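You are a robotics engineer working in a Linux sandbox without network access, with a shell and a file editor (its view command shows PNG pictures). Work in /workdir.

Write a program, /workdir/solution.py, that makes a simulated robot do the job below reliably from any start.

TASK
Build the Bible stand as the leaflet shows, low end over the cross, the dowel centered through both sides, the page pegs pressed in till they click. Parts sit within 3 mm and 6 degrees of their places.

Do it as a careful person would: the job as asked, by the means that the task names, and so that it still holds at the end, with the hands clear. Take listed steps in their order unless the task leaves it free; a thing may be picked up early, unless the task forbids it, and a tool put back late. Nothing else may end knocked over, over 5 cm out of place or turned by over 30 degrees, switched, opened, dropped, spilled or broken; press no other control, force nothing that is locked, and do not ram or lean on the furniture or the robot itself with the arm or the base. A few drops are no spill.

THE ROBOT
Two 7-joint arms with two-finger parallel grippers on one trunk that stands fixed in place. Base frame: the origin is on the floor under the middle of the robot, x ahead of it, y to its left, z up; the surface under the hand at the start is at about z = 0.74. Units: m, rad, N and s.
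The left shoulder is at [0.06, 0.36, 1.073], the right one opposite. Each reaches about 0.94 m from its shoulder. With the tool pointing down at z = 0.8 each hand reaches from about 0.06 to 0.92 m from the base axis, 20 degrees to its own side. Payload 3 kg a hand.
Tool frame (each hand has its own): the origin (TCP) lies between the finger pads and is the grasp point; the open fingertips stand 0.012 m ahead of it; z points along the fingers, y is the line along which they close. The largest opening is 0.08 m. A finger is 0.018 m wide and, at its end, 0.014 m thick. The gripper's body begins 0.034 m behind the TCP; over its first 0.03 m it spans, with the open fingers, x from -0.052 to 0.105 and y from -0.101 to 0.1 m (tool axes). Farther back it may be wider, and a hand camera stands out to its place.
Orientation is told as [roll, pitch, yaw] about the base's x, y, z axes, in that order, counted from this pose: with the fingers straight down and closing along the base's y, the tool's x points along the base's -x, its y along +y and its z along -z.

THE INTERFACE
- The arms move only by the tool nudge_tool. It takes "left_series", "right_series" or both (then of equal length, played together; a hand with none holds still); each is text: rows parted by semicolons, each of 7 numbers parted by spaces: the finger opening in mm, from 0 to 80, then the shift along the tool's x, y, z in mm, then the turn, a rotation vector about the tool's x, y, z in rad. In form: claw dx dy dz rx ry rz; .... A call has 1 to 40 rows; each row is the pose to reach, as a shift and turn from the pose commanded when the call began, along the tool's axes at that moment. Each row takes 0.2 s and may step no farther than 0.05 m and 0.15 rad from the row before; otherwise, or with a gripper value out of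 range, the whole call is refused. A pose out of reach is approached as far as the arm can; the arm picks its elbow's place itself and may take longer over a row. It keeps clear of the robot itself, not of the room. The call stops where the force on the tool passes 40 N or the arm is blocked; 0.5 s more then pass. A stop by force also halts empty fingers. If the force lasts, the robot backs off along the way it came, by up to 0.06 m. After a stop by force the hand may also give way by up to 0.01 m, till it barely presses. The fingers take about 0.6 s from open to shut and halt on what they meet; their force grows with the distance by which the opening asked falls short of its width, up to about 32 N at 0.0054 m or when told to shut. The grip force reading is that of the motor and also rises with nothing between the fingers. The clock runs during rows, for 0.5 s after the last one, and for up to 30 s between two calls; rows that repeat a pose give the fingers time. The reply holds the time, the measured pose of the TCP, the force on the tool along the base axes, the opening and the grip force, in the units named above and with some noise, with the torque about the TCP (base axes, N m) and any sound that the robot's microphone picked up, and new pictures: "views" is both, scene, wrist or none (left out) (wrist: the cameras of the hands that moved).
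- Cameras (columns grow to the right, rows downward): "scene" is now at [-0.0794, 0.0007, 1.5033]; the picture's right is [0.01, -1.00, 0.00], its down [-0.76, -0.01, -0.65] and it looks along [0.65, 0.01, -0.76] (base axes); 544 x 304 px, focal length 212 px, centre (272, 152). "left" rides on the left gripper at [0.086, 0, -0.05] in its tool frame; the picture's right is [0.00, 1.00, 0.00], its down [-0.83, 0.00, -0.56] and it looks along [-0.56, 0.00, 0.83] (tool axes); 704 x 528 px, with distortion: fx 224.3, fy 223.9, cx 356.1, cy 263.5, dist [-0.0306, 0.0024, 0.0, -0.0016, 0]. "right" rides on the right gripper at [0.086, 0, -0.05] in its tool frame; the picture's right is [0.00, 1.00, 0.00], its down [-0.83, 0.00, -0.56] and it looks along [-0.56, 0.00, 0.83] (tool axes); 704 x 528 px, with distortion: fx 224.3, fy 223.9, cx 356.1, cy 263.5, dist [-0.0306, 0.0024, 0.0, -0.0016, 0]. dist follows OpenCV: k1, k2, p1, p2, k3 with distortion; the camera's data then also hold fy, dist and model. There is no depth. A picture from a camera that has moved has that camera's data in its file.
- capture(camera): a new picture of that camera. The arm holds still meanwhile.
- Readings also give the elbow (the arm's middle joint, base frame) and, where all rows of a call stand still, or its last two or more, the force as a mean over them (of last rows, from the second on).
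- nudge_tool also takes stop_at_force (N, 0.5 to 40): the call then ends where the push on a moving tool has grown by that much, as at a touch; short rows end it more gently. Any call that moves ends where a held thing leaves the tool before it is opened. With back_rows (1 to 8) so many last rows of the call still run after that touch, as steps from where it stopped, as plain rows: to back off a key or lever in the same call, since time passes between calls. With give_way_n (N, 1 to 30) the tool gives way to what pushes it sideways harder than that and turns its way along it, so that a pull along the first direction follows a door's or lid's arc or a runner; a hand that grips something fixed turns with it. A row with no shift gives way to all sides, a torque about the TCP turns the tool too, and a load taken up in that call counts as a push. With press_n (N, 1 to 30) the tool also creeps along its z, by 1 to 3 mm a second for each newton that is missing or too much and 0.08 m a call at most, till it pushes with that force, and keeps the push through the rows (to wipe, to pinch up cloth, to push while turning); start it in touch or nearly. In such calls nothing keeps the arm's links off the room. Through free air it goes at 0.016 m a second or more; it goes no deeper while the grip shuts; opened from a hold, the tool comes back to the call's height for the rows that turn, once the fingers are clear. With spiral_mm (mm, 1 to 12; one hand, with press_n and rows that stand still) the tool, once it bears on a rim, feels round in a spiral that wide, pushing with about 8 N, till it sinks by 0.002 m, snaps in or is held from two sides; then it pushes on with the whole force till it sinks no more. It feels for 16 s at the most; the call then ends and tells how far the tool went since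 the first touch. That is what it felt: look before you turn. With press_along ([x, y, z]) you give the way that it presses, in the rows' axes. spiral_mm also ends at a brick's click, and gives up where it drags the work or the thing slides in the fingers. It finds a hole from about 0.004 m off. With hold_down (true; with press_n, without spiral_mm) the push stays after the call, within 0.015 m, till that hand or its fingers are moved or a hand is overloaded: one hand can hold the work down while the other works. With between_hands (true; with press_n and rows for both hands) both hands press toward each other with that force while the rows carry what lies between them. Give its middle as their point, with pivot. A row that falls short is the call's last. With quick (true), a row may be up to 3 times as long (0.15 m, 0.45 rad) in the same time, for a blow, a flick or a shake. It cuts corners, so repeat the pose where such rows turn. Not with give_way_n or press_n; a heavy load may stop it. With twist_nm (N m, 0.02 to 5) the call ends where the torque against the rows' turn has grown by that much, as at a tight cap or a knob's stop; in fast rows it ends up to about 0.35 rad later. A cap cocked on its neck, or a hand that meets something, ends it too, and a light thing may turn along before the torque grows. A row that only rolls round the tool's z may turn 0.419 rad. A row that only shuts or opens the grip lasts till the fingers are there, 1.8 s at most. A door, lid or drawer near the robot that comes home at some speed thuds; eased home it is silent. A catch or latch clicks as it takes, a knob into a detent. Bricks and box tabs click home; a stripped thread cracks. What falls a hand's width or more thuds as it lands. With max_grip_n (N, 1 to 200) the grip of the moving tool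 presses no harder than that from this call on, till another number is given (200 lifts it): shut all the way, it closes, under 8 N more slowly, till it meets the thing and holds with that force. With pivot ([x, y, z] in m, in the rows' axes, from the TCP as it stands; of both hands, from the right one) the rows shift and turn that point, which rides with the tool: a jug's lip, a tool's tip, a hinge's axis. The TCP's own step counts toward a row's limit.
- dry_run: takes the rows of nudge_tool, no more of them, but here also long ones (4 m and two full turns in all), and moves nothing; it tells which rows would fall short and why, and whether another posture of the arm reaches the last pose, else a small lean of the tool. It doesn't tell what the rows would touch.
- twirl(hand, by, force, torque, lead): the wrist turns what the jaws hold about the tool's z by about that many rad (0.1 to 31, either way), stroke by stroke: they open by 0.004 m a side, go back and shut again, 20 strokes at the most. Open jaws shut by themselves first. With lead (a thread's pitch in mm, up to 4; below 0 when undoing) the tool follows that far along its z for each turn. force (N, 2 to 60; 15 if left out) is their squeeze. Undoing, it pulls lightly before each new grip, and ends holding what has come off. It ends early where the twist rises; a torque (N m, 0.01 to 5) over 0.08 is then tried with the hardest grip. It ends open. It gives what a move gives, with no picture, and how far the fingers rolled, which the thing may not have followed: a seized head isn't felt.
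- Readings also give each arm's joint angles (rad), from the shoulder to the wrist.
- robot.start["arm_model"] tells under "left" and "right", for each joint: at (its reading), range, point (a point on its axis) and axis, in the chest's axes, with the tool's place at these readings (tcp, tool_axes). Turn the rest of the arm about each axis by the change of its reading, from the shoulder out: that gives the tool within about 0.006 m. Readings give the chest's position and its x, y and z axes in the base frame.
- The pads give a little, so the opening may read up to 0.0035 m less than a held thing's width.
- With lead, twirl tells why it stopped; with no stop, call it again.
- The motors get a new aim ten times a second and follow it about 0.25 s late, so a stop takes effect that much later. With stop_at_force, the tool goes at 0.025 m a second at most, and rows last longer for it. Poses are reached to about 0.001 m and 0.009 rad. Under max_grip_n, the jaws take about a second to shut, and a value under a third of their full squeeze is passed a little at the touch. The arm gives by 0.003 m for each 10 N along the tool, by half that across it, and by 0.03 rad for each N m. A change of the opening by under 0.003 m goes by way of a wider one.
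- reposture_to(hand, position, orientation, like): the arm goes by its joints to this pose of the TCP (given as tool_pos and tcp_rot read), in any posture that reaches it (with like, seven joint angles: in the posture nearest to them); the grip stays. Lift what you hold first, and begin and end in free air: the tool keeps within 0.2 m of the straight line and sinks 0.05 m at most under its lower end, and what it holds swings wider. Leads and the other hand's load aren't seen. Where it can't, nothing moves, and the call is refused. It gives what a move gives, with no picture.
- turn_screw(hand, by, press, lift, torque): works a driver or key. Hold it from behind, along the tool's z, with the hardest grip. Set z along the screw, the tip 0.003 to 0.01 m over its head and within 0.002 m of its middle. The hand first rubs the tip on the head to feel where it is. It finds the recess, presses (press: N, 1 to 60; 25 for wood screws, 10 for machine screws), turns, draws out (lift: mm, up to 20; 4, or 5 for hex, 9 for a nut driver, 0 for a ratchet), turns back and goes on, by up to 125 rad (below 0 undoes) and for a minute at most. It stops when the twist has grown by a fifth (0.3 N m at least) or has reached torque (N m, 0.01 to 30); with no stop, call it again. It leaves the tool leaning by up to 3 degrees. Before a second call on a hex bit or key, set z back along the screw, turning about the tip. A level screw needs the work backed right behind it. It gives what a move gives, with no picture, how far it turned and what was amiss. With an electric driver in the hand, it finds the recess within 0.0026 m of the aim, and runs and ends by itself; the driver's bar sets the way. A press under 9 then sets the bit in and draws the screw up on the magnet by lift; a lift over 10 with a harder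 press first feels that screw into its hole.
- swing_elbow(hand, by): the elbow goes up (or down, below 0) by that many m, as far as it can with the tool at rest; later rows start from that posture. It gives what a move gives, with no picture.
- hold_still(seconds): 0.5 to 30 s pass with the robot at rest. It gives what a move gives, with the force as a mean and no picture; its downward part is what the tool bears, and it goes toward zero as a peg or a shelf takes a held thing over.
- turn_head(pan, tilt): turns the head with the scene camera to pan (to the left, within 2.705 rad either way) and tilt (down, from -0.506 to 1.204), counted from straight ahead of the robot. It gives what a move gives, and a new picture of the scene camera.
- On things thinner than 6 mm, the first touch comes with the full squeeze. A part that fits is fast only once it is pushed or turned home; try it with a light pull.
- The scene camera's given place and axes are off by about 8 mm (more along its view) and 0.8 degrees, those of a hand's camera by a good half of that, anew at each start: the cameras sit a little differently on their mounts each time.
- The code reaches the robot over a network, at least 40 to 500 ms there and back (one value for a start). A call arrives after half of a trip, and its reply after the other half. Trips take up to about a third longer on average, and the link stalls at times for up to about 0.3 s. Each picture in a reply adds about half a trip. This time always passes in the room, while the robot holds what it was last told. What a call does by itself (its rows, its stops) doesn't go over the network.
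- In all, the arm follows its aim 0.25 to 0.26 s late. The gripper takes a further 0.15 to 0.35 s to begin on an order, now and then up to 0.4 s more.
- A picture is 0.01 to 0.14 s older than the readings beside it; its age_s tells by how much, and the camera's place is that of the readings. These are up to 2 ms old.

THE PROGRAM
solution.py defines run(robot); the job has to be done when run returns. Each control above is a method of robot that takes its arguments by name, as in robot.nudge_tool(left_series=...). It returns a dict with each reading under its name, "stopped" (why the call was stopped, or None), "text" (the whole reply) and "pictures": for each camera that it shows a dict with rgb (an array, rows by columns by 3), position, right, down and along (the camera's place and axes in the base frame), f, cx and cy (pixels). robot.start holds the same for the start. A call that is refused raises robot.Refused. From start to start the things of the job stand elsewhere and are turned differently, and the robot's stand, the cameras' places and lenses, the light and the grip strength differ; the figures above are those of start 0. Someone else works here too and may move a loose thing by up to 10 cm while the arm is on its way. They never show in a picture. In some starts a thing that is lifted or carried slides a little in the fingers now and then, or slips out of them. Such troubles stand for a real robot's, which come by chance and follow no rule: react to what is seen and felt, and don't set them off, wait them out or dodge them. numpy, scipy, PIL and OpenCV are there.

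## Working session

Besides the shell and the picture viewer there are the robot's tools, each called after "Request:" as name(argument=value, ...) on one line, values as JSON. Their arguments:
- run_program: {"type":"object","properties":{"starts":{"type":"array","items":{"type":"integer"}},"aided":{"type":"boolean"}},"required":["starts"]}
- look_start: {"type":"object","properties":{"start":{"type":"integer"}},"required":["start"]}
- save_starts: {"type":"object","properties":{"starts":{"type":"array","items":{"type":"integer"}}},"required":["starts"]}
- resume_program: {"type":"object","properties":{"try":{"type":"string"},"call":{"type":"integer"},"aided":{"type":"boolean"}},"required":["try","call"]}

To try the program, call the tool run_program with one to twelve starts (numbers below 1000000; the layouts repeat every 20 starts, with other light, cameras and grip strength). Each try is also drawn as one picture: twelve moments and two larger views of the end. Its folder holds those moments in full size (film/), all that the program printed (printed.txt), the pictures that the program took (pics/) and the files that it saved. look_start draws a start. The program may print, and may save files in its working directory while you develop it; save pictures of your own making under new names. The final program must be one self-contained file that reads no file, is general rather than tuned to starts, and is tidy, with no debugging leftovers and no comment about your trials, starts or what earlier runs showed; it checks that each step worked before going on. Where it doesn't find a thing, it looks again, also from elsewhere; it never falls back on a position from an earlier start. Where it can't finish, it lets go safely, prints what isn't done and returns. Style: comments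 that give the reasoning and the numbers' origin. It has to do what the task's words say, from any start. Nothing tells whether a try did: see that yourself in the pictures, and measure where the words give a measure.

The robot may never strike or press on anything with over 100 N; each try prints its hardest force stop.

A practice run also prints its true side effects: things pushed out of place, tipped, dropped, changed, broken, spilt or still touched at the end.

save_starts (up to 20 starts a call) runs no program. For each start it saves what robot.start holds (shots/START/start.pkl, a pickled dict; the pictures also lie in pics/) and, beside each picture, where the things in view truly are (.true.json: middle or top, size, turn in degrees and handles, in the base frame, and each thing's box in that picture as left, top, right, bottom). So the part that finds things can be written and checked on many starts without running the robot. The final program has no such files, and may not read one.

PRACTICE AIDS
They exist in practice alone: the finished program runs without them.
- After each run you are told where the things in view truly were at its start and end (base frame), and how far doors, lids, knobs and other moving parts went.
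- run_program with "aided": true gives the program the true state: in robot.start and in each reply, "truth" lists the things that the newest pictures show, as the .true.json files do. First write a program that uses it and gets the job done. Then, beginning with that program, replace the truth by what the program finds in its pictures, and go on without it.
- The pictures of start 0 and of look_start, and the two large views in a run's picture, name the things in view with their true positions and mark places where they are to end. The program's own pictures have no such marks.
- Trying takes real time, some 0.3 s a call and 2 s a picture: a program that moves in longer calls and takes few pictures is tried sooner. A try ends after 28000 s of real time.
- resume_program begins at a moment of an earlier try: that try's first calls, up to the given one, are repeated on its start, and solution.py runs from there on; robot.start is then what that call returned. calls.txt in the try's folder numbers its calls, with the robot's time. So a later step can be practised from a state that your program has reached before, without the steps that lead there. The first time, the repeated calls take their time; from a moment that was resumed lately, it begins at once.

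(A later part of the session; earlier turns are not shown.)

```bash
cd /workdir; cat dev/t62.py; echo ------; cat dev/t43.py; echo -----; cat dev/t63.py; echo -----; cat dev/t64.py; echo ----; cat dev/pl.py; ls; ls runs 2>/dev/null | tail -30
```

```text
from pl import *
V,w0=survey('/workdir/runs/025_start56')
w=World(); w.parts=list(w0.parts)
vol=Volume(V,np.zeros((0,6,4)))
T=shift(.337,.106,.770)@turn(Z,-97*DEG)
p=Part(RAIL,T); print('refit',w.refit(p,V,2.5),w.refit(p,V,1),p.pose[:3,3]*1e3,'tally',vol.tally(RAIL,p.pose[None]),vol.score(RAIL,p.pose[None]))
for q in w0.loose(RAIL): print(vol.tally(RAIL,q.pose[None]),vol.score(RAIL,q.pose[None]))
for q in w.parts: vol.explain(q)
rnd=np.random.default_rng(1)
for G in vol.search(RAIL,rnd,[],False)[:5]:
    q=Part(RAIL,G); print(q.middle()*1e3,np.degrees(Rotation.from_matrix(G[:3,:3]).as_euler('xyz')),np.ravel(vol.tally(RAIL,G[None])),vol.score(RAIL,G[None]),w.refit(q,V,2.5))
ims=[]
for v in [V[i-1] for i in (1,4,5,7,12,14)]:
    m=vol.classify(v,255); im=np.dstack([m[...,1],m[...,0],m[...,3]]); ims.append(im[::-1,::-1])
    uv=v.project(apply(p.pose,[[0,0,0],[.04,0,0],[-.04,0,0]])).round().astype(int); print([v.rgb[b,a] for a,b in uv],[m[b,a,1] for a,b in uv])
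mont(ims,3,'/workdir/dev/a.png',.9)
------
from pl import *
import re
for run in sys.argv[1:]:
    run='/workdir/runs/'+run; V,w0=survey(run); t=time.time(); w=World(); w.find_all(V); t=time.time()-t
    errs=[perr(p,w0) for p in w.parts]
    job=Job(Fake()); job.world=w
    for a in job.arms: a.reaches=lambda *g:True
    out=[]
    if not any(map(w.missing,KIT)):
      for s in SEATS:
        plan=Plan(w,job.arms,s); t1=time.time(); c,o=plan.pick(w.candidates(s.shape))
        out.append('%s %.0f/%.0f(%.0fs)'%(o[1].name[0],c,plan.remembered(plan.landing,o[1],o[0],o[2]),time.time()-t1)); o[0].pose,o[0].seat=w.place_of(s),s
    print(run[-7:],'%.0fs'%t,'missing',{s.name:w.missing(s) for s in KIT if w.missing(s)},'maxerr %.1f'%max(errs),*out,flush=True)
-----
from pl import *
runs=sorted(glob.glob('/workdir/runs/0[12][0-9]_*')); seen=set(); data={}
rnd=np.random.default_rng(0)
for run in runs[::-1]:
    st=run.split('start')[1]
    if st in seen or not glob.glob(run+'/v_014.pkl'): continue
    try:
        d=[d for d in (pickle.load(open(f,'rb')) for f in sorted(glob.glob(run+'/state_*.pkl'))) if d['parts']][0]
        if d['n']>42 or 'resumed' in open(run+'/log.txt').read(200): continue
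        V,w=survey(run)
    except Exception as e: continue
    if run.endswith('025_start56'): w.parts.append(Part(RAIL,shift(.33772,.10579,.76974)@turn(Z,-97.1*DEG)))
    seen.add(st); rows=[]
    ground=np.stack(np.meshgrid(np.arange(.21,.81,.006),np.arange(-.6,.48,.006),TABLE),-1).reshape(-1,3)
    for v in V:
        free=v.free(); lg=np.log(v.image+1); colour=np.dstack([lg[...,0]-lg[...,1],lg[...,2]-lg[...,1],lg[...,1]])
        uv=v.project(ground); c,r=uv[v.inside(uv)].astype(int).T; g=colour[r,c][free[r,c]]; g=g[np.abs(g[:,0]+g[:,1]+.29)<.12]
        if len(g)<50: continue
        ref=np.median(g,0); lab,z=label_image(v,w.parts,2)
        for i,p in enumerate(w.parts):
            m=cv2.erode(np.uint8(lab==i),np.ones((2,2)))>0; m&=free[::2,::2]&(z>TABLE+(.012 if p.shape is not PEG else .011))
            px=colour[::2,::2][m]
            if len(px)>3: px=px[rnd.choice(len(px),40)]; rows.append(np.c_[px-ref,px[:,2],np.full(40,list(KIT).index(p.shape)),np.full(40,i),np.tile(ref,(40,1))])
    data[st]=np.concatenate(rows)
pickle.dump(data,open('/tmp/colours.pkl','wb')); print(len(data),sorted(map(int,data)))
-----
from pl import *
data=pickle.load(open('/tmp/colours.pkl','rb')); A=np.concatenate(list(data.values()))
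for k,s in enumerate(KIT):
    a=A[A[:,4]==k]; print(s.name,COLOURS[MATERIALS[s]]); sh=COLOURS[MATERIALS[s]][2]
    for lo,hi in zip((0,30,45,60,80,100,130,160,180,200,220),(30,45,60,80,100,130,160,180,200,220,300)):
        b=a[(np.exp(a[:,3])>lo)&(np.exp(a[:,3])<=hi)]
        if len(b)>100: print('   G %3d-%3d n=%6d'%(lo,hi,len(b)),np.percentile(b[:,0],[10,50,90]),np.percentile(b[:,1]+sh*b[:,0],[10,50,90]),np.percentile(b[:,2],[10,50,90]))
print('table',[(k,np.median(v[:,6:],0).round(2).tolist()) for k,v in data.items()][:12])
----
from dv import *
import time
ST=pickle.load(open('/workdir/shots/0/start.pkl','rb'))
class Fake:
    start=ST
    class Refused(Exception): pass
def load(run,call):
    job=Job(Fake()); d=pickle.load(open('/workdir/runs/%s/state_%04d.pkl'%(run,call),'rb')); S={s.name:s for s in SEATS}
    job.world.parts=[Part(SH[n],T) for n,T,s,h in d['parts']]; job.world.clutter=d['clutter']; job.world.spots=d['spots']
    for p,q in zip(job.world.parts,d['parts']): p.seat=S.get(q[2])
    for a in job.arms: a.reaches=lambda *g:True; a.tool=hand_pose((0.40,0.42*a.sign,1.1))
    return job
def seat(n): return next(s for s in SEATS if s.name==n)
def showpick(job,cost,o,t=0):
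    if o is None: print('   none %.1fs'%t); return
    part,arm,g,place=o; T=place@g.tool
    print('   %.1fs cost %.1f'%(t,cost),arm.name,part.shape.name,'tcp',T[:3,3]*1e3,'ypr',np.degrees(ypr(T)),'held',g.held[:3,3]*1e3,'g %.1f w %.0f open %.0f'%(g.cost,g.width,g.opening),'crowd %.1f'%job.world.crowding(hand(T,g.opening),4,[part]),'gap %.1f'%(1e3*part.gap(hand(T,g.opening))))
__pycache__
dev
pics
runs
shots
solution.py
src
start0
021_start28
021_start30
021_start34
021_start39
022_start22
023_start26
024_start14
024_start22
024_start26
024_start30
024_start39
024_start41
024_start43
024_start44
024_start47
024_start49
024_start51
024_start8
025_start14
025_start26
025_start30
025_start47
025_start52
025_start53
025_start55
025_start56
025_start57
025_start58
025_start60
025_start65
```

```bash
cd /workdir; cat src/h_task.py
```

```text
# --------------------------------------------------------------------------
# The job.
# --------------------------------------------------------------------------

# Where the left camera looks over the table from (x, y, z, yaw, elevation); mirrored for the right.
SURVEY = [(0.38, 0.26, 1.10, 0, 75), (0.48, 0.42, 1.02, -75, 55), (0.57, 0.24, 1.06, -90, 85),
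          (0.31, 0.22, 1.00, -25, 52), (0.40, 0.04, 1.01, 0, 68), (0.54, -0.02, 1.03, 55, 62),
          (0.34, 0.12, 1.04, 35, 80)]
# Where the free left camera watches a part go in from, in mm from the plinth; mirrored for the right.
BESIDE, IN_FRONT = (-165, 250, 190), (-250, 0, 175)
# If a part does not enter twice, the cameras are taken to be off, and it is tried 1 mm to each side.
NUDGES = [shift(x * MM, y * MM) for x, y in ((0, 0), (0, 0), (0, 1), (0, -1), (1, 0), (-1, 0))]
CRAMPED = 60            # a flat board in the open costs about this much to take
THROUGH = -25.0         # with the dowel's middle here, its tip is half way through the second side


def gates(shape):
    """The heights over its seat, in mm, at which a part first meets something, and where its lowest end is."""
    if shape is SIDE:
        return [TAB], -TAB
    if shape is PEG:
        return [PIN], -PIN
    # A bar's legs reach the side's upper tooth first, then the roofs of its notches do.
    tooth = NOTCH_DEPTH + 0.6 * (shape.thickness / 2 + 1)
    return [tooth + LAP, tooth], LAP - shape.height


class Job:
    def __init__(self, robot):
        self.robot, self.world = robot, World()
        self.arms = self.left, self.right = Arm(robot, "left"), Arm(robot, "right")
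        self.left.other, self.right.other = self.right, self.left
        self.seat = SEATS[0]        # the one being worked on

    # ---- Looking

    def survey(self):
        """Finds all parts and which of them sit in their seats. For a missing one it looks again, from farther out and in."""
        world, views = self.world, {arm: [] for arm in self.arms}
        for outward in (0, 0.11, -0.07):
            for arm in self.arms:
                arm.opening = 80
                for x, y, z, yaw, elevation in SURVEY:
                    arm.move(eye_pose(np.array([x, (y + outward) * arm.sign, z]), yaw * arm.sign * DEG, elevation * DEG), exact=False)
                    views[arm].append(arm.capture())
                arm.park()
                if not world.parts:
                    arm.remount(calibrate(views[arm]), views[arm])
            both = views[self.left] + views[self.right]
            if not outward:
                world.review(both)
            world.find_all(both)
            if not any(map(world.missing, KIT)):
                break
        if not world.plinth:
            raise Trouble("the plinth is not to be seen")
        # The parts' known sizes then take the cameras' errors from 1 mm down to 0.3 mm.
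        for _ in range(2):
            for arm in self.arms:
                arm.remount(arm.mount @ world.camera_error(views[arm], world.parts, 1.0), views[arm])
            for part in world.parts:
                world.refit(part, both, 1)
        world.assign_seats()

    def lookout(self, watcher, spot):
        """The tool's pose for a look at the stand. Leaning back by over 22 degrees, the wrist would come straight and flip."""
        eye, target = apply(self.world.plinth.pose, np.array([spot, (0, 0, 55)]) * [MM, watcher.sign * MM, MM])
        # Nearer to its shoulder, the elbow would reach its stop; lower, its own hand would hide the other.
        eye = np.maximum(eye, [min(0.36, 0.2 + 0.7 * abs(eye[1])), -1, watcher.other.tool[2, 3] + 0.05])
        return eye_pose(eye, heading(target - eye), LENS_ELEVATION - 22 * DEG)

    def watch(self, arm):
        """Finds the stand, and what this hand holds, in its own picture and in the other hand's."""
        watcher, views = arm.other, []
        watcher.opening = 80
        # The watcher stays where it leaves this hand 45 mm of room all the way down.
        for outward in range(50 * min(arm.hindered, 3), 200, 20):
            stay = self.lookout(watcher, BESIDE + outward * Y)
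            if all(hand(stay, 80).gap(hand(shift(z=z) @ arm.tool, 20)) > 45 * MM for z in (0, -0.06)):
                break
        # The dowel's tip shows only from in front, and from about as far over as it is; the hands keep 21 cm apart where they can.
        over = np.clip(apply(inv(self.world.plinth.pose), arm.tool[:3, 3])[1] / MM + 210, -45, 60)
        for goal in [self.lookout(watcher, IN_FRONT + over * Y)] * (self.seat.shape is DOWEL) + [stay]:
            if apart(watcher.tool, goal)[0] > 45 * MM:
                watcher.move(goal, exact=False)
                watcher.raise_elbow()
            views.append(watcher.capture())
        views.append(arm.capture())
        self.world.see_stand(views)
        if arm.part:
            self.world.see_held(arm, views)
        return views

    # ---- Taking and carrying

    def take(self, plan, parts):
        """Closes a hand on one of the parts, after a look at it from 9 and from 3 cm."""
        name = plan.seat.shape.name
        if not parts:
            raise Trouble(f"no {name} is to be seen")
        for arm in self.arms:
            arm.park()
        for _ in range(3):
            cost, option = plan.pick(parts)
            for part in parts if cost > CRAMPED else []:
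                self.draw_out(plan, part, cost)
            if option is None:
                raise Trouble(f"there is no room to take a {name}")
            part, arm, grasp, place = option
            part.pose, arm.opening, parts = place, grasp.opening, [part]
            arm.other.park()
            arm.travel(way_in(part.pose @ grasp.tool)[0])
            views = [arm.capture()]
            self.world.see_resting(part, views)
            # If it lies elsewhere than was thought, the room for the hand is worked out anew.
            if np.linalg.norm(part.middle() - apply(place, part.shape.middle)) < 2 * MM:
                break
        else:
            raise Trouble(f"the {name} does not lie still")
        self.world.tried.append(part.pose @ grasp.tool)
        if arm.slide((way_in(part.pose @ grasp.tool)[1] - arm.tool)[:3, 3], 5 * MM, 5):
            raise Trouble(f"the hand met something on its way to the {name}")
        self.world.see_resting(part, views + [arm.capture()])
        self.grab(arm, part, grasp)
        return arm

    def draw_out(self, plan, part, limit):
        """Draws a part into the open under the shut fingers, if that is clearly better than taking it where it lies."""
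        cost, option = plan.drawing(part)
        if cost + 10 < limit:
            arm, tool, way = option
            arm.other.park()
            arm.opening = 0
            arm.travel(shift(z=0.05) @ tool)
            self.world.see_resting(part, [arm.capture()])
            arm.settle(shift(z=0.05) @ tool, tolerance=0.6 * MM)
            if arm.slide(-0.06 * Z, 2 * MM, 2):
                self.world.drawn += way * part.propped()
                rows = [arm.tool] * 6 + path([arm.tool, shift(*way) @ arm.tool], 4 * MM)      # the push takes a second to build up
                arm.play(rows, press_n=4, press_along=(-arm.tool[2, :3]).tolist())
            raise Trouble(f"a {part.shape.name} had to be drawn into the open")

    def grab(self, arm, part, grasp):
        tool = part.pose @ grasp.tool
        arm.settle(tool @ shift(z=-BACK), way=tool[:3, 2], tolerance=0.6 * MM)
        if not arm.slide(tool[:3, 3] - arm.tool[:3, 3], 4 * MM, 3):
            arm.settle(tool, way=0 * Z, tolerance=0.55 * MM)
        if apart(arm.tool, tool)[0] > 2.5 * MM:
            raise Trouble(f"the fingers do not get to the {part.shape.name}")
        arm.fingers(0)
        # The pads give by up to 3.5 mm, and a part held aslant may come straight at once or only when lifted.
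        if not 0.85 * grasp.width - 3 < arm.width < 0.4 * grasp.width + 0.6 * grasp.opening:
            arm.fingers(max(grasp.opening, arm.width + 6))
            raise Trouble(f"the fingers missed the {part.shape.name}")
        arm.hold(part, inv(grasp.held))

    def lift(self, arm):
        """Out of a holder or a seat. The heaviest part weighs 1 N, the plinth 4 N; one stop may be a push that ends."""
        if all(arm.slide(0.03 * Z, 6 * MM, 4) for _ in range(2)):
            name = arm.part.shape.name
            arm.release()
            raise Trouble(f"the {name} is caught")

    def carry(self, arm, goal):
        arm.move(*self.world.route(arm, goal))

    def hand_over(self, giver, plan):
        """The other hand takes the part in the air, by a grasp that suits the seat."""
        taker, part, held = giver.other, giver.part, inv(giver.grip)
        option = plan.handover(giver, part, held, giver.width, ask=True)[1]
        if option is None:
            raise Trouble(f"the {part.shape.name} cannot be set in as it is held")
        grasp, symmetry = option
        place, = plan.meeting(giver, part, held, symmetry @ grasp.held, ask=True)[1]
        self.carry(giver, place @ held)
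        giver.hold(part, giver.grip @ symmetry)
        taker.opening, views = grasp.opening, [giver.capture()]
        for back in (0.09, BACK):
            taker.move(part.pose @ grasp.held @ shift(z=-back))
            views.append(taker.capture())
            self.world.see_held(giver, views, spread(3, 1.5, 3, 12, 3, 2))
        self.grab(taker, part, grasp)
        giver.release()
        giver.back_off(0.07)
        giver.park()
        return taker

    def fetch(self, plan):
        """Gets a part for the seat into a hand, held so that it can go in."""
        arm = self.take(plan, self.world.candidates(plan.seat.shape))
        self.lift(arm)
        for last in (False, True):
            option = plan.landing(arm, arm.part, inv(arm.grip), arm.width, ask=True)[1]
            if option:
                arm.hold(arm.part, arm.grip @ inv(option[0]))
                return arm
            if not last:
                arm = self.hand_over(arm, plan)
        raise Trouble(f"the {arm.name} hand does not get to the seat of the {plan.seat.name}")

    def put_down(self, arm):
        """Lays the held part on a free spot of the table. Its pose in the fingers may be in doubt, so it feels its way down."""
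        self.lift(arm)
        try:
            self.carry(arm, shift(z=0.05) @ Plan(self.world, self.arms, self.seat).laying(arm))
        finally:
            if arm.part:
                arm.slide(Z * (TABLE - 3 * MM - arm.part.points()[:, 2].min()), 2 * MM, 2)
                arm.release()

    def clear_hands(self):
        """Wherever a step broke off: nothing stays in the hands, and they leave the table."""
        for arm in sorted(self.arms, key=lambda arm: -arm.opening):
            if arm.part and self.world.engaged(arm.part, self.seat):
                arm.release()
            elif arm.part:
                self.put_down(arm)
            if arm.opening < 80:
                arm.back_off()
            arm.park()

    # ---- Setting in

    def lower(self, arm, plan):
        """Lowers the held part into its seat, lining it up anew 2 mm before each thing it could meet."""
        world, seat, part = self.world, plan.seat, arm.part
        heights, tip = gates(part.shape)

        def tool(height, nudge=np.eye(4)):
            return world.place_of(seat) @ nudge @ shift(z=height * MM) @ inv(arm.grip)

        self.carry(arm, tool(heights[0] + 10 + SLIDE / MM))
        self.watch(arm)
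        for nudge in NUDGES:
            if plan.landing(arm, part, inv(arm.grip), arm.width)[1] is None:
                raise Trouble(f"the {part.shape.name} has slid too far in the fingers")
            start = min(world.offset(part, seat)[2] + 2.5, heights[0] + 2)
            stops = [start] + [height + 2 for height in heights if height + 6 < start] + [-4]
            for above, below in zip(stops, stops[1:]):
                arm.settle(tool(above, nudge), apply(arm.grip, tip * MM * Z))
                if arm.slide(Z * (below - world.offset(part, seat)[2]) * MM, 1.5 * MM, 3 if part.shape is PEG else 5):
                    break
            self.watch(arm)
            # A peg's pin goes in by 2.5 mm before its catch bears.
            if world.offset(part, seat)[2] < (9.2 if part.shape is PEG else 2):
                return
        raise Trouble(f"the {seat.name} does not go in")

    def press(self, arm, seat):
        """Presses a peg ever harder till it clicks. The arm gives 0.3 mm for each N."""
        arm.clicked = False
        for force in (9, 15, 22, 30):
            arm.slide(-Z * (self.world.offset(arm.part, seat)[2] + 3 + 0.3 * force) * MM, 1 * MM, force)
            if arm.clicked:
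                return
        raise Trouble(f"the {seat.name} does not click")

    def push(self, arm, seat, end):
        """Moves the held dowel along the holes' line till its middle is `end` mm from the stand's."""
        world, dowel, nudges = self.world, arm.part, iter(NUDGES)

        def tool(y, nudge=np.eye(4)):
            return world.place_of(seat) @ nudge @ shift(z=y * MM) @ inv(arm.grip)

        for _ in range(6 + len(NUDGES)):
            self.watch(arm)
            at, way = world.offset(dowel, seat)[2], world.place_of(seat)[:3, 2]
            if abs(at - end) < 2.5:
                return
            # The plinth slides at 2 N, so a missed hole may not be felt: the tip goes in by 7 mm, then comes a look.
            face = next((y for y in (-SLOT_Y - 94.5, SLOT_Y - 94.5) if at < y + 4 < end), None)
            if face is not None:
                arm.settle(tool(face - 2.5, next(nudges, NUDGES[0])), apply(arm.grip, 80 * MM * Z), way, 0.5 * MM)
                at, goal = world.offset(dowel, seat)[2], face + 7.5
            else:
                goal = min(end, at + 60)
            # In a hole, a hand that did not give way would bind it.
            arm.slide(way * (goal - at) * MM, (4 if face is None else 1.5) * MM, 5, give_way_n=1)
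        raise Trouble("the dowel does not go into its hole")

    def see_dowel(self, dowel):
        """Finds the dowel once it is let go; returns how many mm it lies to the left of its place."""
        world = self.world

        def place(y):
            return world.place_of(DOWEL_SEAT) @ shift(z=y * MM)

        at = world.offset(dowel, DOWEL_SEAT)[2]
        if at < THROUGH:
            # In one hole only, it sags by 7 degrees.
            views = self.watch(self.right)
            world.locate([dowel], views, place(-SLOT_Y), spread(0.5, 0.5, 3, 2, 2), starts=[np.eye(4), turn(Y, 7 * DEG)])
            dowel.pose = dowel.twin(place(0))
        else:
            # Only its ends tell how far it is in, so each hand takes a close look at one.
            views = []
            for arm in self.arms:
                arm.other.park()
                arm.travel(hand_pose(apply(world.plinth.pose, np.array([10, 130 * arm.sign, 110]) * MM)), exact=False)
                views.append(arm.capture())
            world.see_stand(views)
            dowel.pose = place(at)
            world.locate([dowel], views, dowel.pose, spread(0.4, 0.4, 4, 0.1, 0.1))
        return world.offset(dowel, DOWEL_SEAT)[2]

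    def thread(self, plan):
        """The dowel is held by its tail for the first hole, then taken anew between the sides, nearer to its tip."""
        world, seat, arm = self.world, plan.seat, self.right
        dowel = next((part for part in world.loose(DOWEL) if world.engaged(part, seat)), None)
        if dowel is None:
            dowel = self.fetch(plan).part
            self.carry(arm, world.place_of(seat) @ shift(z=(-SLOT_Y - 110) * MM) @ inv(arm.grip))
        elif world.offset(dowel, seat)[2] < HALF_WAY - 3:
            self.take(Plan(world, [arm], seat), [dowel])
        if arm.part:
            self.push(arm, seat, HALF_WAY)
        for _ in range(7):
            if arm.part:
                arm.release()
                arm.back_off(BACK)
            at = self.see_dowel(dowel)
            if abs(at) < 1.2:
                return dowel
            # The hand's body and its camera, one on each side of the right side, leave it the stretch from y = -30 to -4.
            step = np.clip(-at, -26, 26)
            grasp = Grasp(0, hand_pose((-17 - step / 2 - at) * MM * Z, pitch=-90 * DEG) @ shift(z=-GROOVE), 10, 12)
            arm.opening, tool = grasp.opening, dowel.pose @ grasp.held
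            if any(hand(tool, grasp.opening).gap(part) < 0 for part in world.parts if part.shape not in (DOWEL, SIDE)):
                raise Trouble("there is no room to move the dowel")
            if apart(arm.tool, tool)[0] > 0.07:
                arm.travel(way_in(tool)[0])
            self.grab(arm, dowel, grasp)
            if at < THROUGH:
                self.push(arm, seat, at + step)
                continue
            # A stop here comes from its binding, which the hand eases by giving way.
            for _ in range(4):
                if not arm.slide(world.place_of(seat)[:3, 2] * (at + step - world.offset(dowel, seat)[2]) * MM, 2 * MM, 5, give_way_n=1):
                    break
        raise Trouble("the dowel does not come to the middle")

    def set_in(self, plan):
        """Any part but the dowel goes in from above."""
        world, seat, arm = self.world, plan.seat, self.fetch(plan)
        part = arm.part
        self.lower(arm, plan)
        if seat.shape is PEG:
            self.press(arm, seat)
        arm.release()
        arm.back_off()
        # Its seat leaves it little play but along its way in.
        part.pose = world.place_of(seat)
        views = self.watch(arm)
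        part.pose = world.place_of(seat)
        world.locate([part], views, part.pose, spread(0.5, 0.5, 2, 0.5, 0.8, 0.4))
        return part

    def mount(self, seat):
        """A part counts as mounted once it is seen in its seat with the hands off."""
        self.seat, plan = seat, Plan(self.world, self.arms, seat)
        part = self.thread(plan) if seat.shape is DOWEL else self.set_in(plan)
        if not self.world.sits(part, seat):
            raise Trouble(f"the {seat.name} does not sit")
        part.pose, part.seat = self.world.place_of(seat), seat

    def build(self):
        """After any trouble, and at the end, the whole table is looked over anew; the work goes on from what is seen."""
        troubles = []
        for _ in range(24):
            try:
                self.clear_hands()
                if troubles.count(self.seat) > 7:
                    break
                self.survey()
                if not self.world.empty_seats():
                    print("The stand is built.")
                    return
                for seat in self.world.empty_seats():
                    self.mount(seat)
            except (Trouble, self.robot.Refused, ValueError, cv2.error) as trouble:     # the last two: a useless picture
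                print(f"At the {self.seat.name}: {trouble}.")
                troubles.append(self.seat)
        print("Not done: " + (", ".join(seat.name for seat in self.world.empty_seats()) or "the last check") + ".")


def run(robot):
    Job(robot).build()
```

```bash
cd /workdir/dev; ls -la /tmp/colours.pkl; python t64.py; cat dv.py; cat build.sh; cat hook.py
```

```text
-rw-r--r-- 1 agent agent 14085318 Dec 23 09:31 /tmp/colours.pkl
plinth ((0.56, 0.41, -0.7), (0.14, 0.11, 0.55), 1.2)
   G   0- 30 n=  1315 [0.45 0.59 0.82] [0.29 0.47 0.59] [-2.24 -1.43 -1.  ]
   G  30- 45 n=  4361 [0.45 0.51 0.57] [0.4  0.45 0.5 ] [-0.99 -0.76 -0.56]
   G  45- 60 n=  8065 [0.43 0.5  0.56] [0.4  0.45 0.49] [-0.71 -0.52 -0.33]
   G  60- 80 n=  6436 [0.38 0.48 0.54] [0.39 0.44 0.48] [-0.53 -0.35 -0.11]
   G  80-100 n=  1460 [0.31 0.4  0.48] [0.36 0.44 0.47] [-0.31 -0.07  0.18]
   G 100-130 n=   495 [0.27 0.34 0.39] [-0.01  0.41  0.45] [-0.01  0.21  0.47]
   G 130-160 n=   142 [0.26 0.33 0.36] [-0.11  0.01  0.39] [0.23 0.48 0.71]
side ((0.85, 0.31, -0.9), (0.22, 0.16, 0.8), 0.85)
   G   0- 30 n= 11832 [0.77 0.94 1.15] [0.19 0.33 0.45] [-1.88 -1.39 -1.08]
   G  30- 45 n= 11875 [0.69 0.8  0.91] [0.21 0.3  0.4 ] [-1.13 -0.89 -0.66]
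   G  45- 60 n=  7380 [0.63 0.77 0.85] [0.24 0.31 0.42] [-0.8  -0.59 -0.34]
   G  60- 80 n=  4894 [0.57 0.73 0.85] [0.26 0.37 0.45] [-0.54 -0.28 -0.06]
   G  80-100 n=  2130 [0.53 0.68 0.81] [0.28 0.4  0.46] [-0.24 -0.04  0.13]
   G 100-130 n=   859 [0.44 0.62 0.73] [0.31 0.38 0.45] [-0.07  0.08  0.32]
   G 130-160 n=   154 [0.31 0.45 0.61] [0.29 0.36 0.41] [0.13 0.34 0.59]
rail ((0.42, 0.33, 0.15), (0.1, 0.08, 0.5), 1.55)
   G   0- 30 n=   995 [0.49 0.56 0.65] [0.19 0.31 0.43] [-1.46 -1.2  -0.97]
   G  30- 45 n=  3875 [0.44 0.51 0.56] [0.19 0.28 0.36] [-1.05 -0.84 -0.59]
   G  45- 60 n=  4850 [0.41 0.47 0.52] [0.23 0.31 0.37] [-0.76 -0.5  -0.31]
   G  60- 80 n=  8904 [0.4  0.44 0.48] [0.29 0.34 0.38] [-0.44 -0.22 -0.02]
   G  80-100 n= 11516 [0.38 0.42 0.46] [0.3  0.34 0.38] [-0.19  0.01  0.24]
   G 100-130 n= 16440 [0.35 0.39 0.43] [0.3  0.34 0.37] [0.03 0.26 0.46]
   G 130-160 n= 10673 [0.32 0.36 0.41] [0.29 0.33 0.36] [0.24 0.41 0.62]
   G 160-180 n=  2690 [0.31 0.35 0.39] [0.29 0.33 0.36] [0.33 0.49 0.72]
   G 180-200 n=   804 [0.29 0.34 0.37] [0.27 0.33 0.37] [0.4  0.56 0.81]
   G 200-220 n=   213 [0.25 0.29 0.33] [0.21 0.27 0.36] [0.52 0.7  0.93]
dowel ((0.42, 0.33, 0.15), (0.1, 0.08, 0.5), 1.55)
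   G  30- 45 n=   123 [0.34 0.41 0.46] [0.29 0.34 0.4 ] [-0.81 -0.58 -0.4 ]
   G  45- 60 n=   420 [0.32 0.4  0.45] [0.26 0.33 0.39] [-0.59 -0.4  -0.21]
   G  60- 80 n=  1010 [0.34 0.4  0.44] [0.28 0.34 0.38] [-0.39 -0.14  0.06]
   G  80-100 n=  2086 [0.36 0.4  0.43] [0.31 0.35 0.38] [-0.13  0.09  0.27]
   G 100-130 n=  5978 [0.34 0.38 0.42] [0.32 0.35 0.38] [0.1  0.3  0.49]
   G 130-160 n=  7234 [0.33 0.37 0.4 ] [0.31 0.34 0.37] [0.28 0.46 0.64]
   G 160-180 n=  2665 [0.32 0.36 0.38] [0.31 0.34 0.37] [0.38 0.52 0.71]
   G 180-200 n=  1048 [0.31 0.35 0.37] [0.31 0.35 0.37] [0.46 0.58 0.76]
   G 200-220 n=   173 [0.25 0.32 0.35] [0.23 0.33 0.37] [0.55 0.68 0.89]
ledge ((0.56, 0.41, -0.7), (0.14, 0.11, 0.55), 1.2)
   G   0- 30 n=  3925 [0.47 0.59 0.69] [0.19 0.33 0.44] [-1.85 -1.38 -1.06]
   G  30- 45 n=  7304 [0.43 0.56 0.63] [0.28 0.38 0.46] [-1.08 -0.86 -0.63]
   G  45- 60 n=  5321 [0.42 0.53 0.61] [0.32 0.41 0.46] [-0.8  -0.6  -0.38]
   G  60- 80 n=  1980 [0.36 0.48 0.58] [0.33 0.43 0.47] [-0.57 -0.37 -0.08]
   G  80-100 n=   423 [0.3  0.39 0.57] [0.34 0.42 0.46] [-0.32 -0.06  0.18]
   G 100-130 n=   158 [0.26 0.31 0.37] [0.23 0.41 0.44] [-0.03  0.24  0.4 ]
peg ((0.36, -1.0, -0.3), (0.14, 0.4, 0.7), 0)
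   G   0- 30 n=   127 [0.29 0.4  0.86] [-1.95 -1.53 -0.92] [-1.33 -1.08 -0.86]
   G  30- 45 n=  2788 [0.27 0.37 0.49] [-1.67 -1.37 -0.83] [-0.92 -0.69 -0.51]
   G  45- 60 n=  9026 [0.26 0.37 0.47] [-1.45 -1.17 -0.66] [-0.67 -0.51 -0.33]
   G  60- 80 n=  9900 [0.24 0.38 0.47] [-1.26 -0.95 -0.43] [-0.55 -0.31 -0.07]
   G  80-100 n=  5167 [0.29 0.4  0.47] [-1.08 -0.84 -0.41] [-0.25 -0.05  0.16]
   G 100-130 n=  3521 [0.29 0.38 0.45] [-0.96 -0.73 -0.45] [-0.04  0.17  0.42]
   G 130-160 n=  1327 [0.28 0.36 0.41] [-0.89 -0.63 -0.4 ] [0.2  0.43 0.65]
   G 160-180 n=   441 [0.25 0.33 0.38] [-0.8  -0.57 -0.32] [0.39 0.65 0.84]
   G 180-200 n=   273 [0.24 0.31 0.35] [-0.77 -0.59 -0.3 ] [0.57 0.78 0.95]
   G 200-220 n=   209 [0.21 0.28 0.34] [-0.69 -0.53 -0.32] [0.63 0.89 1.02]
   G 220-300 n=   381 [0.14 0.2  0.28] [-0.54 -0.34 -0.06] [0.76 0.97 1.16]
table [('65', [-0.16, -0.1, 4.62]), ('60', [-0.19, -0.04, 4.55]), ('58', [-0.16, -0.12, 4.41]), ('57', [-0.23, -0.0, 4.39]), ('56', [-0.09, -0.17, 4.57]), ('55', [-0.18, -0.06, 4.43]), ('53', [-0.08, -0.14, 4.42]), ('52', [-0.14, -0.09, 4.3]), ('47', [-0.16, -0.08, 4.5]), ('30', [-0.11, -0.15, 4.62]), ('26', [-0.23, -0.03, 4.65]), ('14', [-0.17, -0.11, 4.54])]
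import sys,glob,pickle,json
sys.path.insert(0,'/workdir/dev')
from vis0 import save,mont,rectify
for f in sorted(glob.glob('/workdir/src/[a-y]_*.py')): exec(compile(open(f).read(),f,'exec'))
_es=View.edge_strength; _me=Sight.measure
def _es2(self,uv,normal,reach): self.last_uv=uv; return _es(self,uv,normal,reach)
def _me2(self,x,reach):
    self.view.last_uv=np.zeros((0,2)); r=_me(self,x,reach); self.uv=self.view.last_uv; return r
View.edge_strength=_es2; Sight.measure=_me2
Fit.weight=property(lambda f:(f.quality*np.exp(-.5*(f.place/.7)**2)).max(1))
np.set_printoptions(suppress=True,linewidth=200,precision=2)
M0={'left':twist(np.array([3.4,-4.3,-5.9,-0.6,-1.3,7.3])*1e-3),'right':twist(np.array([0.6,-1.1,-6.7,-9.2,0.6,0.0])*1e-3)}
def toolT(st,h): return pose(st[h+'_tool_pos'],Rotation.from_euler('xyz',st[h+'_tcp_rot']).as_matrix())@DOWN
def givenT(d):
    u,_,vt=np.linalg.svd(np.array([d['right'],d['down'],d['along']]).T); return pose(d['position'],u@vt)
def oldsnaps(run,mode='given'):
    out=[]
    for f in sorted(glob.glob(run+'/snap_*.pkl')):
        r=pickle.load(open(f,'rb')); (h,d),=r['pictures'].items(); st=r['state']
        bl=np.concatenate([placed(np.delete(hand_blocks(st[k+'_gripper_width']*1000),[3,4] if k==h else [],0),toolT(st,k)) for k in ('left','right')])
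        v=View(d,givenT(d),np.eye(4),bl); v.st=st; v.hand=h; v.off=v.nominal[:3,3]-(toolT(st,h)@LENS)[:3,3]; v.tag=f[-20:]
        out.append(v)
    for v in out:
        v.nominal=shift(*-np.mean([u.off for u in out if u.hand==v.hand],0))@v.nominal; v.eye=v.nominal@M0[v.hand]
    return out
def draw(fit,sc=3,pad=25,only=None):
    ims={}; k=0; box={}
    for s in fit.sights:
        n=len(s.uv); v=s.view
        if id(v) not in ims: ims[id(v)]=cv2.resize((255*(np.clip(v.image,0,255)/255)**.75).astype(np.uint8),None,fx=sc,fy=sc,interpolation=cv2.INTER_CUBIC); box[id(v)]=[]
        im=ims[id(v)]; box[id(v)]+=list(s.uv)
        for uv,w in zip(s.uv,fit.weight[k:k+n] if hasattr(fit,'weight') else np.zeros(n)):
            cv2.circle(im,tuple(np.rint(((uv+.5)*sc-.5)*16).astype(int)),20,(0,255,0) if w>.4 else (255,0,255),-1,cv2.LINE_AA,4)
        k+=n
    out=[]
    for i,im in ims.items():
        if not box[i]: continue
        b=np.array(box[i]); lo=np.maximum(b.min(0)-pad,0).astype(int)*sc; hi=(b.max(0)+pad).astype(int)*sc
        out.append(im[lo[1]:hi[1],lo[0]:hi[0]][::-1,::-1])
    return out
def label_offsets(f,shape=None,bysign=False,minw=3):
    rows={}; k=0
    for s in f.sights:
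        n=len(s.uv)
        if shape is None or s.shape is shape:
            M=inv(s.eye(f.x))@s.place(f.x); uv=s.view.pixels(apply(M,s.point))
            J=np.array([((s.view.pixels(apply(M,s.point+1e-4*e))-uv)*s.normal).sum(1)*10 for e in np.eye(3)]).T
            q=f.quality[k:k+n]*np.exp(-.5*(f.place[k:k+n]/1.5)**2); i=q.argmax(1); r=np.arange(n)
            for l,j,m,w,p in zip(s.label,J,f.place[k:k+n][r,i],q[r,i],s.point):
                rows.setdefault(str(l)+(('+' if p[1]>0 else '-') if bysign else ''),[]).append((j,m,w,p))
        k+=n
    for l,v in rows.items():
        J=np.array([a[0] for a in v]); m=np.array([a[1] for a in v]); w0=w=np.array([a[2] for a in v])
        if w.sum()<minw: continue
        for _ in range(5):
            H=(J.T*w)@J+np.eye(3)*1.0; d=np.linalg.solve(H,J.T@(w*m)); w=w0*np.exp(-.5*((m-J@d)/.7)**2)
        print('  %-12s n=%4d w=%.2f at'%(l,len(v),w0.mean()),np.mean([a[3] for a in v],0)*1e3,'off',d,'sd',np.sqrt(np.diag(np.linalg.inv(H))))
def loadv(f,mount=None):
    d=pickle.load(open(f,'rb')); rgb=cv2.imdecode(d['png'],1)
    v=View(dict(rgb=rgb,f=d['focal'][0],fy=d['focal'][1],cx=d['centre'][0]+.5,cy=d['centre'][1]+.5,dist=d['dist']),d['nominal'],inv(d['nominal'])@d['eye'] if mount is None else mount[d['hand']],d['blockers'])
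    v.d=d; v.hand=d['hand']; v.n=int(f[-7:-4]); return v
def rundir(r): return r if '/' in str(r) else glob.glob('/workdir/runs/%03d_*'%int(r))[0]
def views(run,ids=None,mount=None):
    run=rundir(run)
    return [loadv(f,mount) for f in (sorted(glob.glob(run+'/v_*.pkl')) if ids is None else [run+'/v_%03d.pkl'%i for i in ids])]
SH={s.name:s for s in (PLINTH,SIDE,RAIL,LEDGE,DOWEL,PEG)}
def vparts(v):
    out=[]
    for n,T,m,h in v.d['parts']:
        p=Part(SH[n],T); p.seat={s.name:s for s in SEATS}.get(m); p.held=h; out.append(p)
    return out
def bright(rgb,g=.7): return (255*(rgb/255.)**g).astype(np.uint8)
def overlay(v,parts=None,sc=2):
    im=cv2.resize(bright(v.rgb),None,fx=sc,fy=sc,interpolation=cv2.INTER_CUBIC); parts=vparts(v) if parts is None else parts
    for p in parts:
        s=Sight(v,p.shape,lambda x:p.pose,np.concatenate([np.zeros((0,6,4))]+[q.blocks() for q in parts if q is not p])); s.measure(np.zeros(1),2)
        for uv in s.uv: cv2.circle(im,tuple(np.rint(((uv+.5)*sc-.5)*16).astype(int)),12,(0,255,255),-1,cv2.LINE_AA,4)
    return im[::-1,::-1]
def rect(v,T,xr,yr,s=12,grid=5,g=.5):
    xs=np.arange(xr[0]*s,xr[1]*s)/s; ys=np.arange(yr[1]*s,yr[0]*s,-1)/s
    P=apply(T,np.stack(np.broadcast_arrays(xs[None,:],ys[:,None],0),-1)*MM)
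    im=bright(cv2.remap(v.rgb,v.project(P).astype(np.float32),None,cv2.INTER_CUBIC),g); ov=im.copy()
    for x in range(int(np.ceil(xr[0]/grid))*grid,int(xr[1]),grid):
        X_=int((x-xr[0])*s); cv2.line(ov,(X_,0),(X_,im.shape[0]),(0,255,255),1); [cv2.putText(k,str(x),(X_+2,12),0,0.4,(255,0,0),1) for k in (im,ov)]
    for y in range(int(np.ceil(yr[0]/grid))*grid,int(yr[1]),grid):
        Y_=int((yr[1]-y)*s); cv2.line(ov,(0,Y_),(im.shape[1],Y_),(0,255,255),1); [cv2.putText(k,str(y),(2,Y_-2),0,0.4,(255,0,0),1) for k in (im,ov)]
    return cv2.addWeighted(im,.75,ov,.25,0)
def crop(v,x0,y0,x1,y1,sc,ov=False):
    im=overlay(v,sc=sc) if ov else cv2.resize(bright(v.rgb,.6)[::-1,::-1],None,fx=sc,fy=sc,interpolation=cv2.INTER_CUBIC)
    return im[int(y0*sc):int(y1*sc),int(x0*sc):int(x1*sc)]

def vworld(v):
    w=World(); w.parts=vparts(v); return w
def survey(run):
    """first 14 views with the refined mounts, and the parts as first found"""
    run=rundir(run); d=[d for d in (pickle.load(open(f,'rb')) for f in sorted(glob.glob(run+'/state_*.pkl'))) if d['parts']][0]
    V=views(run,range(1,15),{h:a['mount'] for h,a in d['arms'].items()})
    w=World(); w.parts=[Part(SH[n],T) for n,T,s,h in d['parts']]
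    return V,w
RUNS=['/workdir/runs/011_start0']+['/workdir/runs/012_start%d'%i for i in range(1,13)]
def label_image(v,parts,step=2):
    uv=np.stack(np.meshgrid(np.arange(0,704,step),np.arange(0,528,step)),-1); rays=v.rays(uv)@v.eye[:3,:3].T; e=v.eye[:3,3]
    depth=np.full(len(rays),9.); lab=np.full(len(rays),-1)
    for i,p in enumerate(parts):
        B=p.blocks(); start=(B[...,:3]@e+B[...,3]+.0012)[...,None]; rate=B[...,:3]@rays.T; cut=-start/np.where(abs(rate)<1e-12,1e-12,rate)
        en=np.where(rate<0,cut,0).max(1); le=np.where(rate>=0,cut,9).min(1); d=np.where(en<le,en,9).min(0)
        lab[d<depth]=i; depth=np.minimum(d,depth)
    z=e[2]+depth*rays[:,2]
    return lab.reshape(uv.shape[:2]),z.reshape(uv.shape[:2])
def rawsurvey(run):
    run=rundir(run); f='/tmp/cal_%s.pkl'%run.split('/')[-1]; V,w=survey(run)
    try: M=pickle.load(open(f,'rb'))
    except Exception:
        M={h:calibrate([v for v in V if v.hand==h]) for h in ('left','right')}; pickle.dump(M,open(f,'wb'))
    for v in V: v.ref=v.eye; v.eye=v.nominal@M[v.hand]
    return V,w
def perr(part,w):
    from scipy.spatial import cKDTree
    shape=part.shape; P=apply(part.pose,shape.points); c=[p for p in w.parts if p.shape is shape]
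    if len(shape.rings):
        A=lambda T:apply(T,[[0,0,shape.points[:,2].min()],[0,0,shape.points[:,2].max()]])
        return 1e3*min(np.linalg.norm(A(part.pose)-a,axis=1).max() for p in c for a in ([A(p.pose),A(p.pose)[::-1]] if shape is DOWEL else [A(p.pose)]))
    return 1e3*min(np.linalg.norm(P-apply(p.pose@F,shape.points),axis=1).max() for p in c for F in ([np.eye(4),turn(Z,np.pi)] if shape in (RAIL,LEDGE) else [np.eye(4)]))
def ypr(tool):
    R = tool @ DOWN
    return np.array([heading(R[:, 0]), -np.arcsin(np.clip(R[2, 0], -1, 1)), np.arctan2(R[2, 1], R[2, 2])])
#!/bin/bash
cd /workdir; cat src/[a-z]_*.py "$@" > solution.py; python3 -m py_compile solution.py && wc -l solution.py

# ======================= dev instrumentation =======================
import pickle, time, traceback, sys, glob, builtins
np.set_printoptions(suppress=True,linewidth=220,precision=2)
def ypr(tool):
    R = tool @ DOWN
    return np.array([heading(R[:, 0]), -np.arcsin(np.clip(R[2, 0], -1, 1)), np.arctan2(R[2, 1], R[2, 2])])
class Dev: cost={}; w0=time.time(); n=0; t=0; calls=0; save=True; last_truth=[]; truth={}; job=None; log=None; sups=[]; on_call=None; dry=0
def log(*a):
    if Dev.log is None: Dev.log=open('log.txt','w')
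    builtins.print(*a,file=Dev.log,flush=True)
def print(*a,**k):
    if sys.exc_info()[0] and issubclass(sys.exc_info()[0],(ValueError,cv2.error)): log(traceback.format_exc())
    log('>>>',*a); builtins.print('#%d'%Dev.calls,*a)
def _note_truth(r):
    tr=r.get('truth')
    if isinstance(tr,dict): tr=tr.get('things',[]) if 'things' in tr else [t for v in tr.values() for t in (v['things'] if isinstance(v,dict) else v)]
    Dev.last_truth=tr or Dev.last_truth
class Spy:
    def __init__(s,r): s.r=r; s.start=r.start; s.Refused=r.Refused; _note_truth(r.start)
    def __getattr__(s,name):
        def f(**kw):
            if Dev.on_call: kw=Dev.on_call(name,kw) or kw
            w0=time.time(); t0=Dev.t; r=getattr(s.r,name)(**kw); c=Dev.cost.setdefault(name,[0,0,0]); c[0]+=1; c[1]+=time.time()-w0; c[2]+=r.get('t',t0)-t0; Dev.t=r.get('t',Dev.t); _note_truth(r)
            Dev.calls+=name!='dry_run' or DRY_COUNTS
            extra=[l for l in (r.get('text') or '').split('\n') if l and not l.startswith(('t:','left_','right_','chest','head','left joints','right joints','every row'))]
            extra=[l.replace('the force on the tool changed by as much as was asked; the commanded pose now lies on the row\'s line, as far along as the tool got','touch') for l in extra]
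            extra=[l for l in extra if not l.startswith('stops so far')]
            if name in('swing_elbow','reposture_to'): extra=[kw['hand']]+extra
            if any('out of reach' in l for l in extra) or name in('swing_elbow','reposture_to'): extra+=[h[0]+str(np.array(r[h+'_joint angles'])) for h in ('left','right')]
            if name!='capture' and extra: log('      #%d t=%.1f'%(Dev.calls,Dev.t),name[:3],' | '.join(l[:150] for l in extra))
            Dev.reply=r
            return r
        return f
DRY_COUNTS=True
def _fmt(T): return '%s %s'%(T[:3,3]*1e3,np.degrees(Rotation.from_matrix(T[:3,:3]).as_euler('xyz')))
def wrapm(cls,name,after=None,before=None):
    old=getattr(cls,name)
    def new(self,*a,**k):
        b=before(self,*a,**k) if before else None
        r=old(self,*a,**k)
        if after: after(self,r,b,*a,**k)
        return r
    setattr(cls,name,new)
def _F(a): return np.array(Dev.reply.get(a.name+'_mean force') or Dev.reply.get(a.name+'_wrist_force') or [0,0,0])
def _settled(self,r,b,goal,tip=(0,0,0),*a,**k):
    log('    settle #%d calls=%d miss'%(Dev.calls,Dev.calls-b),(apply(self.tool,tip)-apply(goal,tip))*1e3,untwist(inv(goal)@self.tool)[3:]*1e3)
wrapm(Arm,'settle',_settled,lambda *a,**k:Dev.calls)
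wrapm(Arm,'slide',lambda self,r,b,v,*a,**k:log('    slide #%d'%Dev.calls,self.name,'asked',np.array(v)*1e3,'went',(self.tool[:3,3]-b)*1e3,'stop',r,'F',_F(self),'w %.1f'%self.width),lambda self,*a,**k:self.tool[:3,3].copy())
wrapm(Arm,'fingers',lambda self,r,b,o,*a,**k:log('    fingers #%d'%Dev.calls,self.name,'%.0f'%o,'w %.1f'%self.width,'F',_F(self),'q',self.joints))
wrapm(Arm,'move',lambda self,r,b,*g,**k:self.part and len(g)>1 and log('    carried #%d'%Dev.calls,self.name,'at %.2f'%g[0][2,3]))
def _parts(job): return [(p.shape.name,p.pose,p.seat and p.seat.name,[a.name for a in job.arms if a.part is p]) for p in job.world.parts]
def _captured(self,v,b):
    Dev.n+=1; v.n=Dev.n; v.hand=self.name; v.truth=Dev.last_truth
    if Dev.save:
        d=dict(png=cv2.imencode('.png',v.rgb)[1],nominal=v.nominal,eye=v.eye,blockers=v.blockers,focal=v.focal,centre=v.centre,dist=v.dist,hand=self.name,
               tools={a.name:a.tool for a in (self,self.other)},widths={a.name:a.width for a in (self,self.other)},call=Dev.calls,truth=Dev.last_truth,parts=_parts(Dev.job))
        pickle.dump(d,open('v_%03d.pkl'%Dev.n,'wb'))
wrapm(Arm,'capture',_captured)
wrapm(World,'fit',lambda self,fit,b,*a,**k:Dev.sups.append('%.2f'%fit.support))
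_loc=World.locate
def _locate(self,group,views,frame,*a,**k):
    Dev.sups=[]; ids=[v.n for v in views]; head='  locate #%d %s+%d v%s'%(Dev.calls,group[0].shape.name,len(group)-1,ids if len(ids)<5 else 'many'); T0=group[0].pose
    try: _loc(self,group,views,frame,*a,**k)
    except Trouble: log(head,'FAILED',Dev.sups); raise
    seat=Dev.job.seat; x=untwist(inv(frame)@group[0].pose@inv(T0)@frame)
    log(head,'sup','/'.join(Dev.sups),'x',x[:3]*1e3,np.degrees(x[3:6]),*(('seat',_fmt(inv(self.place_of(seat))@group[0].pose)) if group[0].shape is seat.shape else ('at',_fmt(group[0].pose))))
World.locate=_locate
def _picked(self,r,b,*a,**k):
    if not k.get('ask',True): return
    if r[1] is None: return log('  pick %.1fs none'%(time.process_time()-b))
    part,arm,g,place=r[1]; T=place@g.tool
    log('  pick %.1fs total %.0f'%(time.process_time()-b,r[0]),arm.name,part.shape.name,'tcp',T[:3,3]*1e3,'ypr',np.degrees(ypr(T)),'held at',g.held[:3,3]*1e3,'cost %.1f open %.0f'%(g.cost,g.opening),'crowd %.1f'%self.world.crowding(hand(T,g.opening),4,[part]))
wrapm(Plan,'pick',_picked,lambda *a,**k:time.process_time())
wrapm(Plan,'drawing',lambda self,r,b,*a:log('  drawing %.1fs cost %.0f'%(time.process_time()-b,r[0]),*((r[1][0].name,r[1][1][:3,3]*1e3,np.degrees(ypr(r[1][1])),'way',r[1][2]*1e3) if r[1] else ())),lambda *a:time.process_time())
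wrapm(Plan,'laying',lambda self,r,b,*a:log('  laying %.1fs'%(time.process_time()-b),r[:3,3]*1e3,np.degrees(ypr(r))),lambda *a:time.process_time())
for _n in ('hand_over','put_down'): wrapm(Job,_n,None,lambda self,*a,_n=_n,**k:print(_n))
wrapm(World,'refit',lambda self,r,b,part,*a,**k:setattr(part,'sup',r))
wrapm(World,'review',lambda self,r,b,views:log('  review',[(p.shape.name,'%.2f'%p.sup,p in self.parts) for p in b if hasattr(p,'sup')]),lambda self,views:self.stand() if self.plinth else [])
def _found(self,r,b,views):
    Dev.views=views; log('  find_all v%d-%d %.0fs missing'%(min(v.n for v in views),max(v.n for v in views),time.process_time()-b),{s.name:self.missing(s) for s in KIT if self.missing(s)})
wrapm(World,'find_all',_found,lambda *a:time.process_time())
TN={'stand plinth':PLINTH,'sloped stand side':SIDE,'notched rail':RAIL,'book ledge':LEDGE,'long dowel':DOWEL,'page peg':PEG}
def _surveyed(self,r,b):
    w=self.world; tr={(t['name'],tuple(t['centre'])):t for v in Dev.views for t in v.truth if t['name'] in TN and 'centre' in t}; worst=0
    for p in w.parts:
        c=[(np.linalg.norm(p.middle()-t['centre'])*1e3,t['tilt']) for t in tr.values() if TN[t['name']] is p.shape]; e=min(c) if c else (-1,-1); worst=max(worst,e[0])
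        log('   ',p.shape.name,'sup %.2f'%getattr(p,'sup',0),_fmt(p.pose),'truth err %.1f tilt %s'%e,*((p.seat.name,_fmt(inv(w.place_of(p.seat))@p.twin(w.place_of(p.seat)))) if p.seat else ()))
    if worst>2.5: print('SURVEY ERROR %.1f'%worst)
    Dev.final=list(tr.values())
wrapm(Job,'survey',_surveyed)
def verdict():
    if not any(t['name']=='stand plinth' for t in getattr(Dev,'final',[])): return 'no truth'
    T=getattr(Dev,'final',[]); pl=[t for t in T if t['name']=='stand plinth']
    if not pl: return 'no truth'
    F=shift(*pl[0]['centre'][:2],PLINTH_TOP)@Dev.job.world.plinth.pose@shift(*-Dev.job.world.plinth.pose[:3,:3].T@Dev.job.world.plinth.pose[:3,3]); out=[]
    for s in SEATS:
        c=[np.linalg.norm(apply(F@s.pose,s.shape.middle)-t['centre'])*1e3 for t in T if TN[t['name']] is s.shape]; out.append(min(c) if c else 99)
    return ('GOOD ' if max(out)<2.6 else 'BAD ')+' '.join('%.1f'%x for x in out)
def save_state(job,tag):
    pickle.dump(dict(parts=_parts(job),clutter=job.world.clutter,spots=job.world.spots,calls=Dev.calls,n=Dev.n,arms={a.name:dict(opening=a.opening,mount=a.mount,offsets=a.offsets,grip=a.grip) for a in job.arms}),open('state_%04d.pkl'%Dev.calls,'wb'))
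    log('== %s  (call %d, t=%.0f) wall %.0f cpu %.0f'%(tag,Dev.calls,Dev.t,time.time()-Dev.w0,time.process_time()))
wrapm(Job,'mount',None,lambda self,seat:save_state(self,seat.name))
wrapm(Job,'survey',None,lambda self:save_state(self,'survey'))
def load_state(job,f):
    d=pickle.load(open(f,'rb')); SH={s.name:s for s in KIT}; ST={s.name:s for s in SEATS}
    job.world.parts=[Part(SH[n],T) for n,T,s,h in d['parts']]; job.world.clutter=d['clutter']; job.world.spots=d['spots']; Dev.calls=d['calls']; Dev.n=d['n']
    for p,q in zip(job.world.parts,d['parts']): p.seat=ST.get(q[2])
    for a in job.arms: a.__dict__.update(d['arms'][a.name])
RESUME=[]; SKIP_SURVEY=False; STOP_AT=None
def _stop(self,seat):
    if seat.name==STOP_AT: raise SystemError('stop')
wrapm(Job,'mount',None,_stop)
def run(robot):
    job=Dev.job=Job(Spy(robot))
    try:
        if robot.start['t']>1:
            import re
            def when(r): return float(re.search(r'call %d, t=(\d+)'%r[2],open('/workdir/runs/%03d_start%d/log.txt'%r[:2]).read())[1])
            r=min(RESUME,key=lambda r:abs(when(r)-robot.start['t'])); log('resumed',r)
            load_state(job,'/workdir/runs/%03d_start%d/state_%04d.pkl'%r)
            if SKIP_SURVEY:
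                def once(): del job.survey
                job.survey=once
        job.build()
    except Exception: traceback.print_exc(file=sys.stdout,limit=-3)
    print(verdict(),'t=%.0f wall %.0f cpu %.0f pics %d'%(Dev.t,time.time()-Dev.w0,time.process_time(),Dev.n))
```

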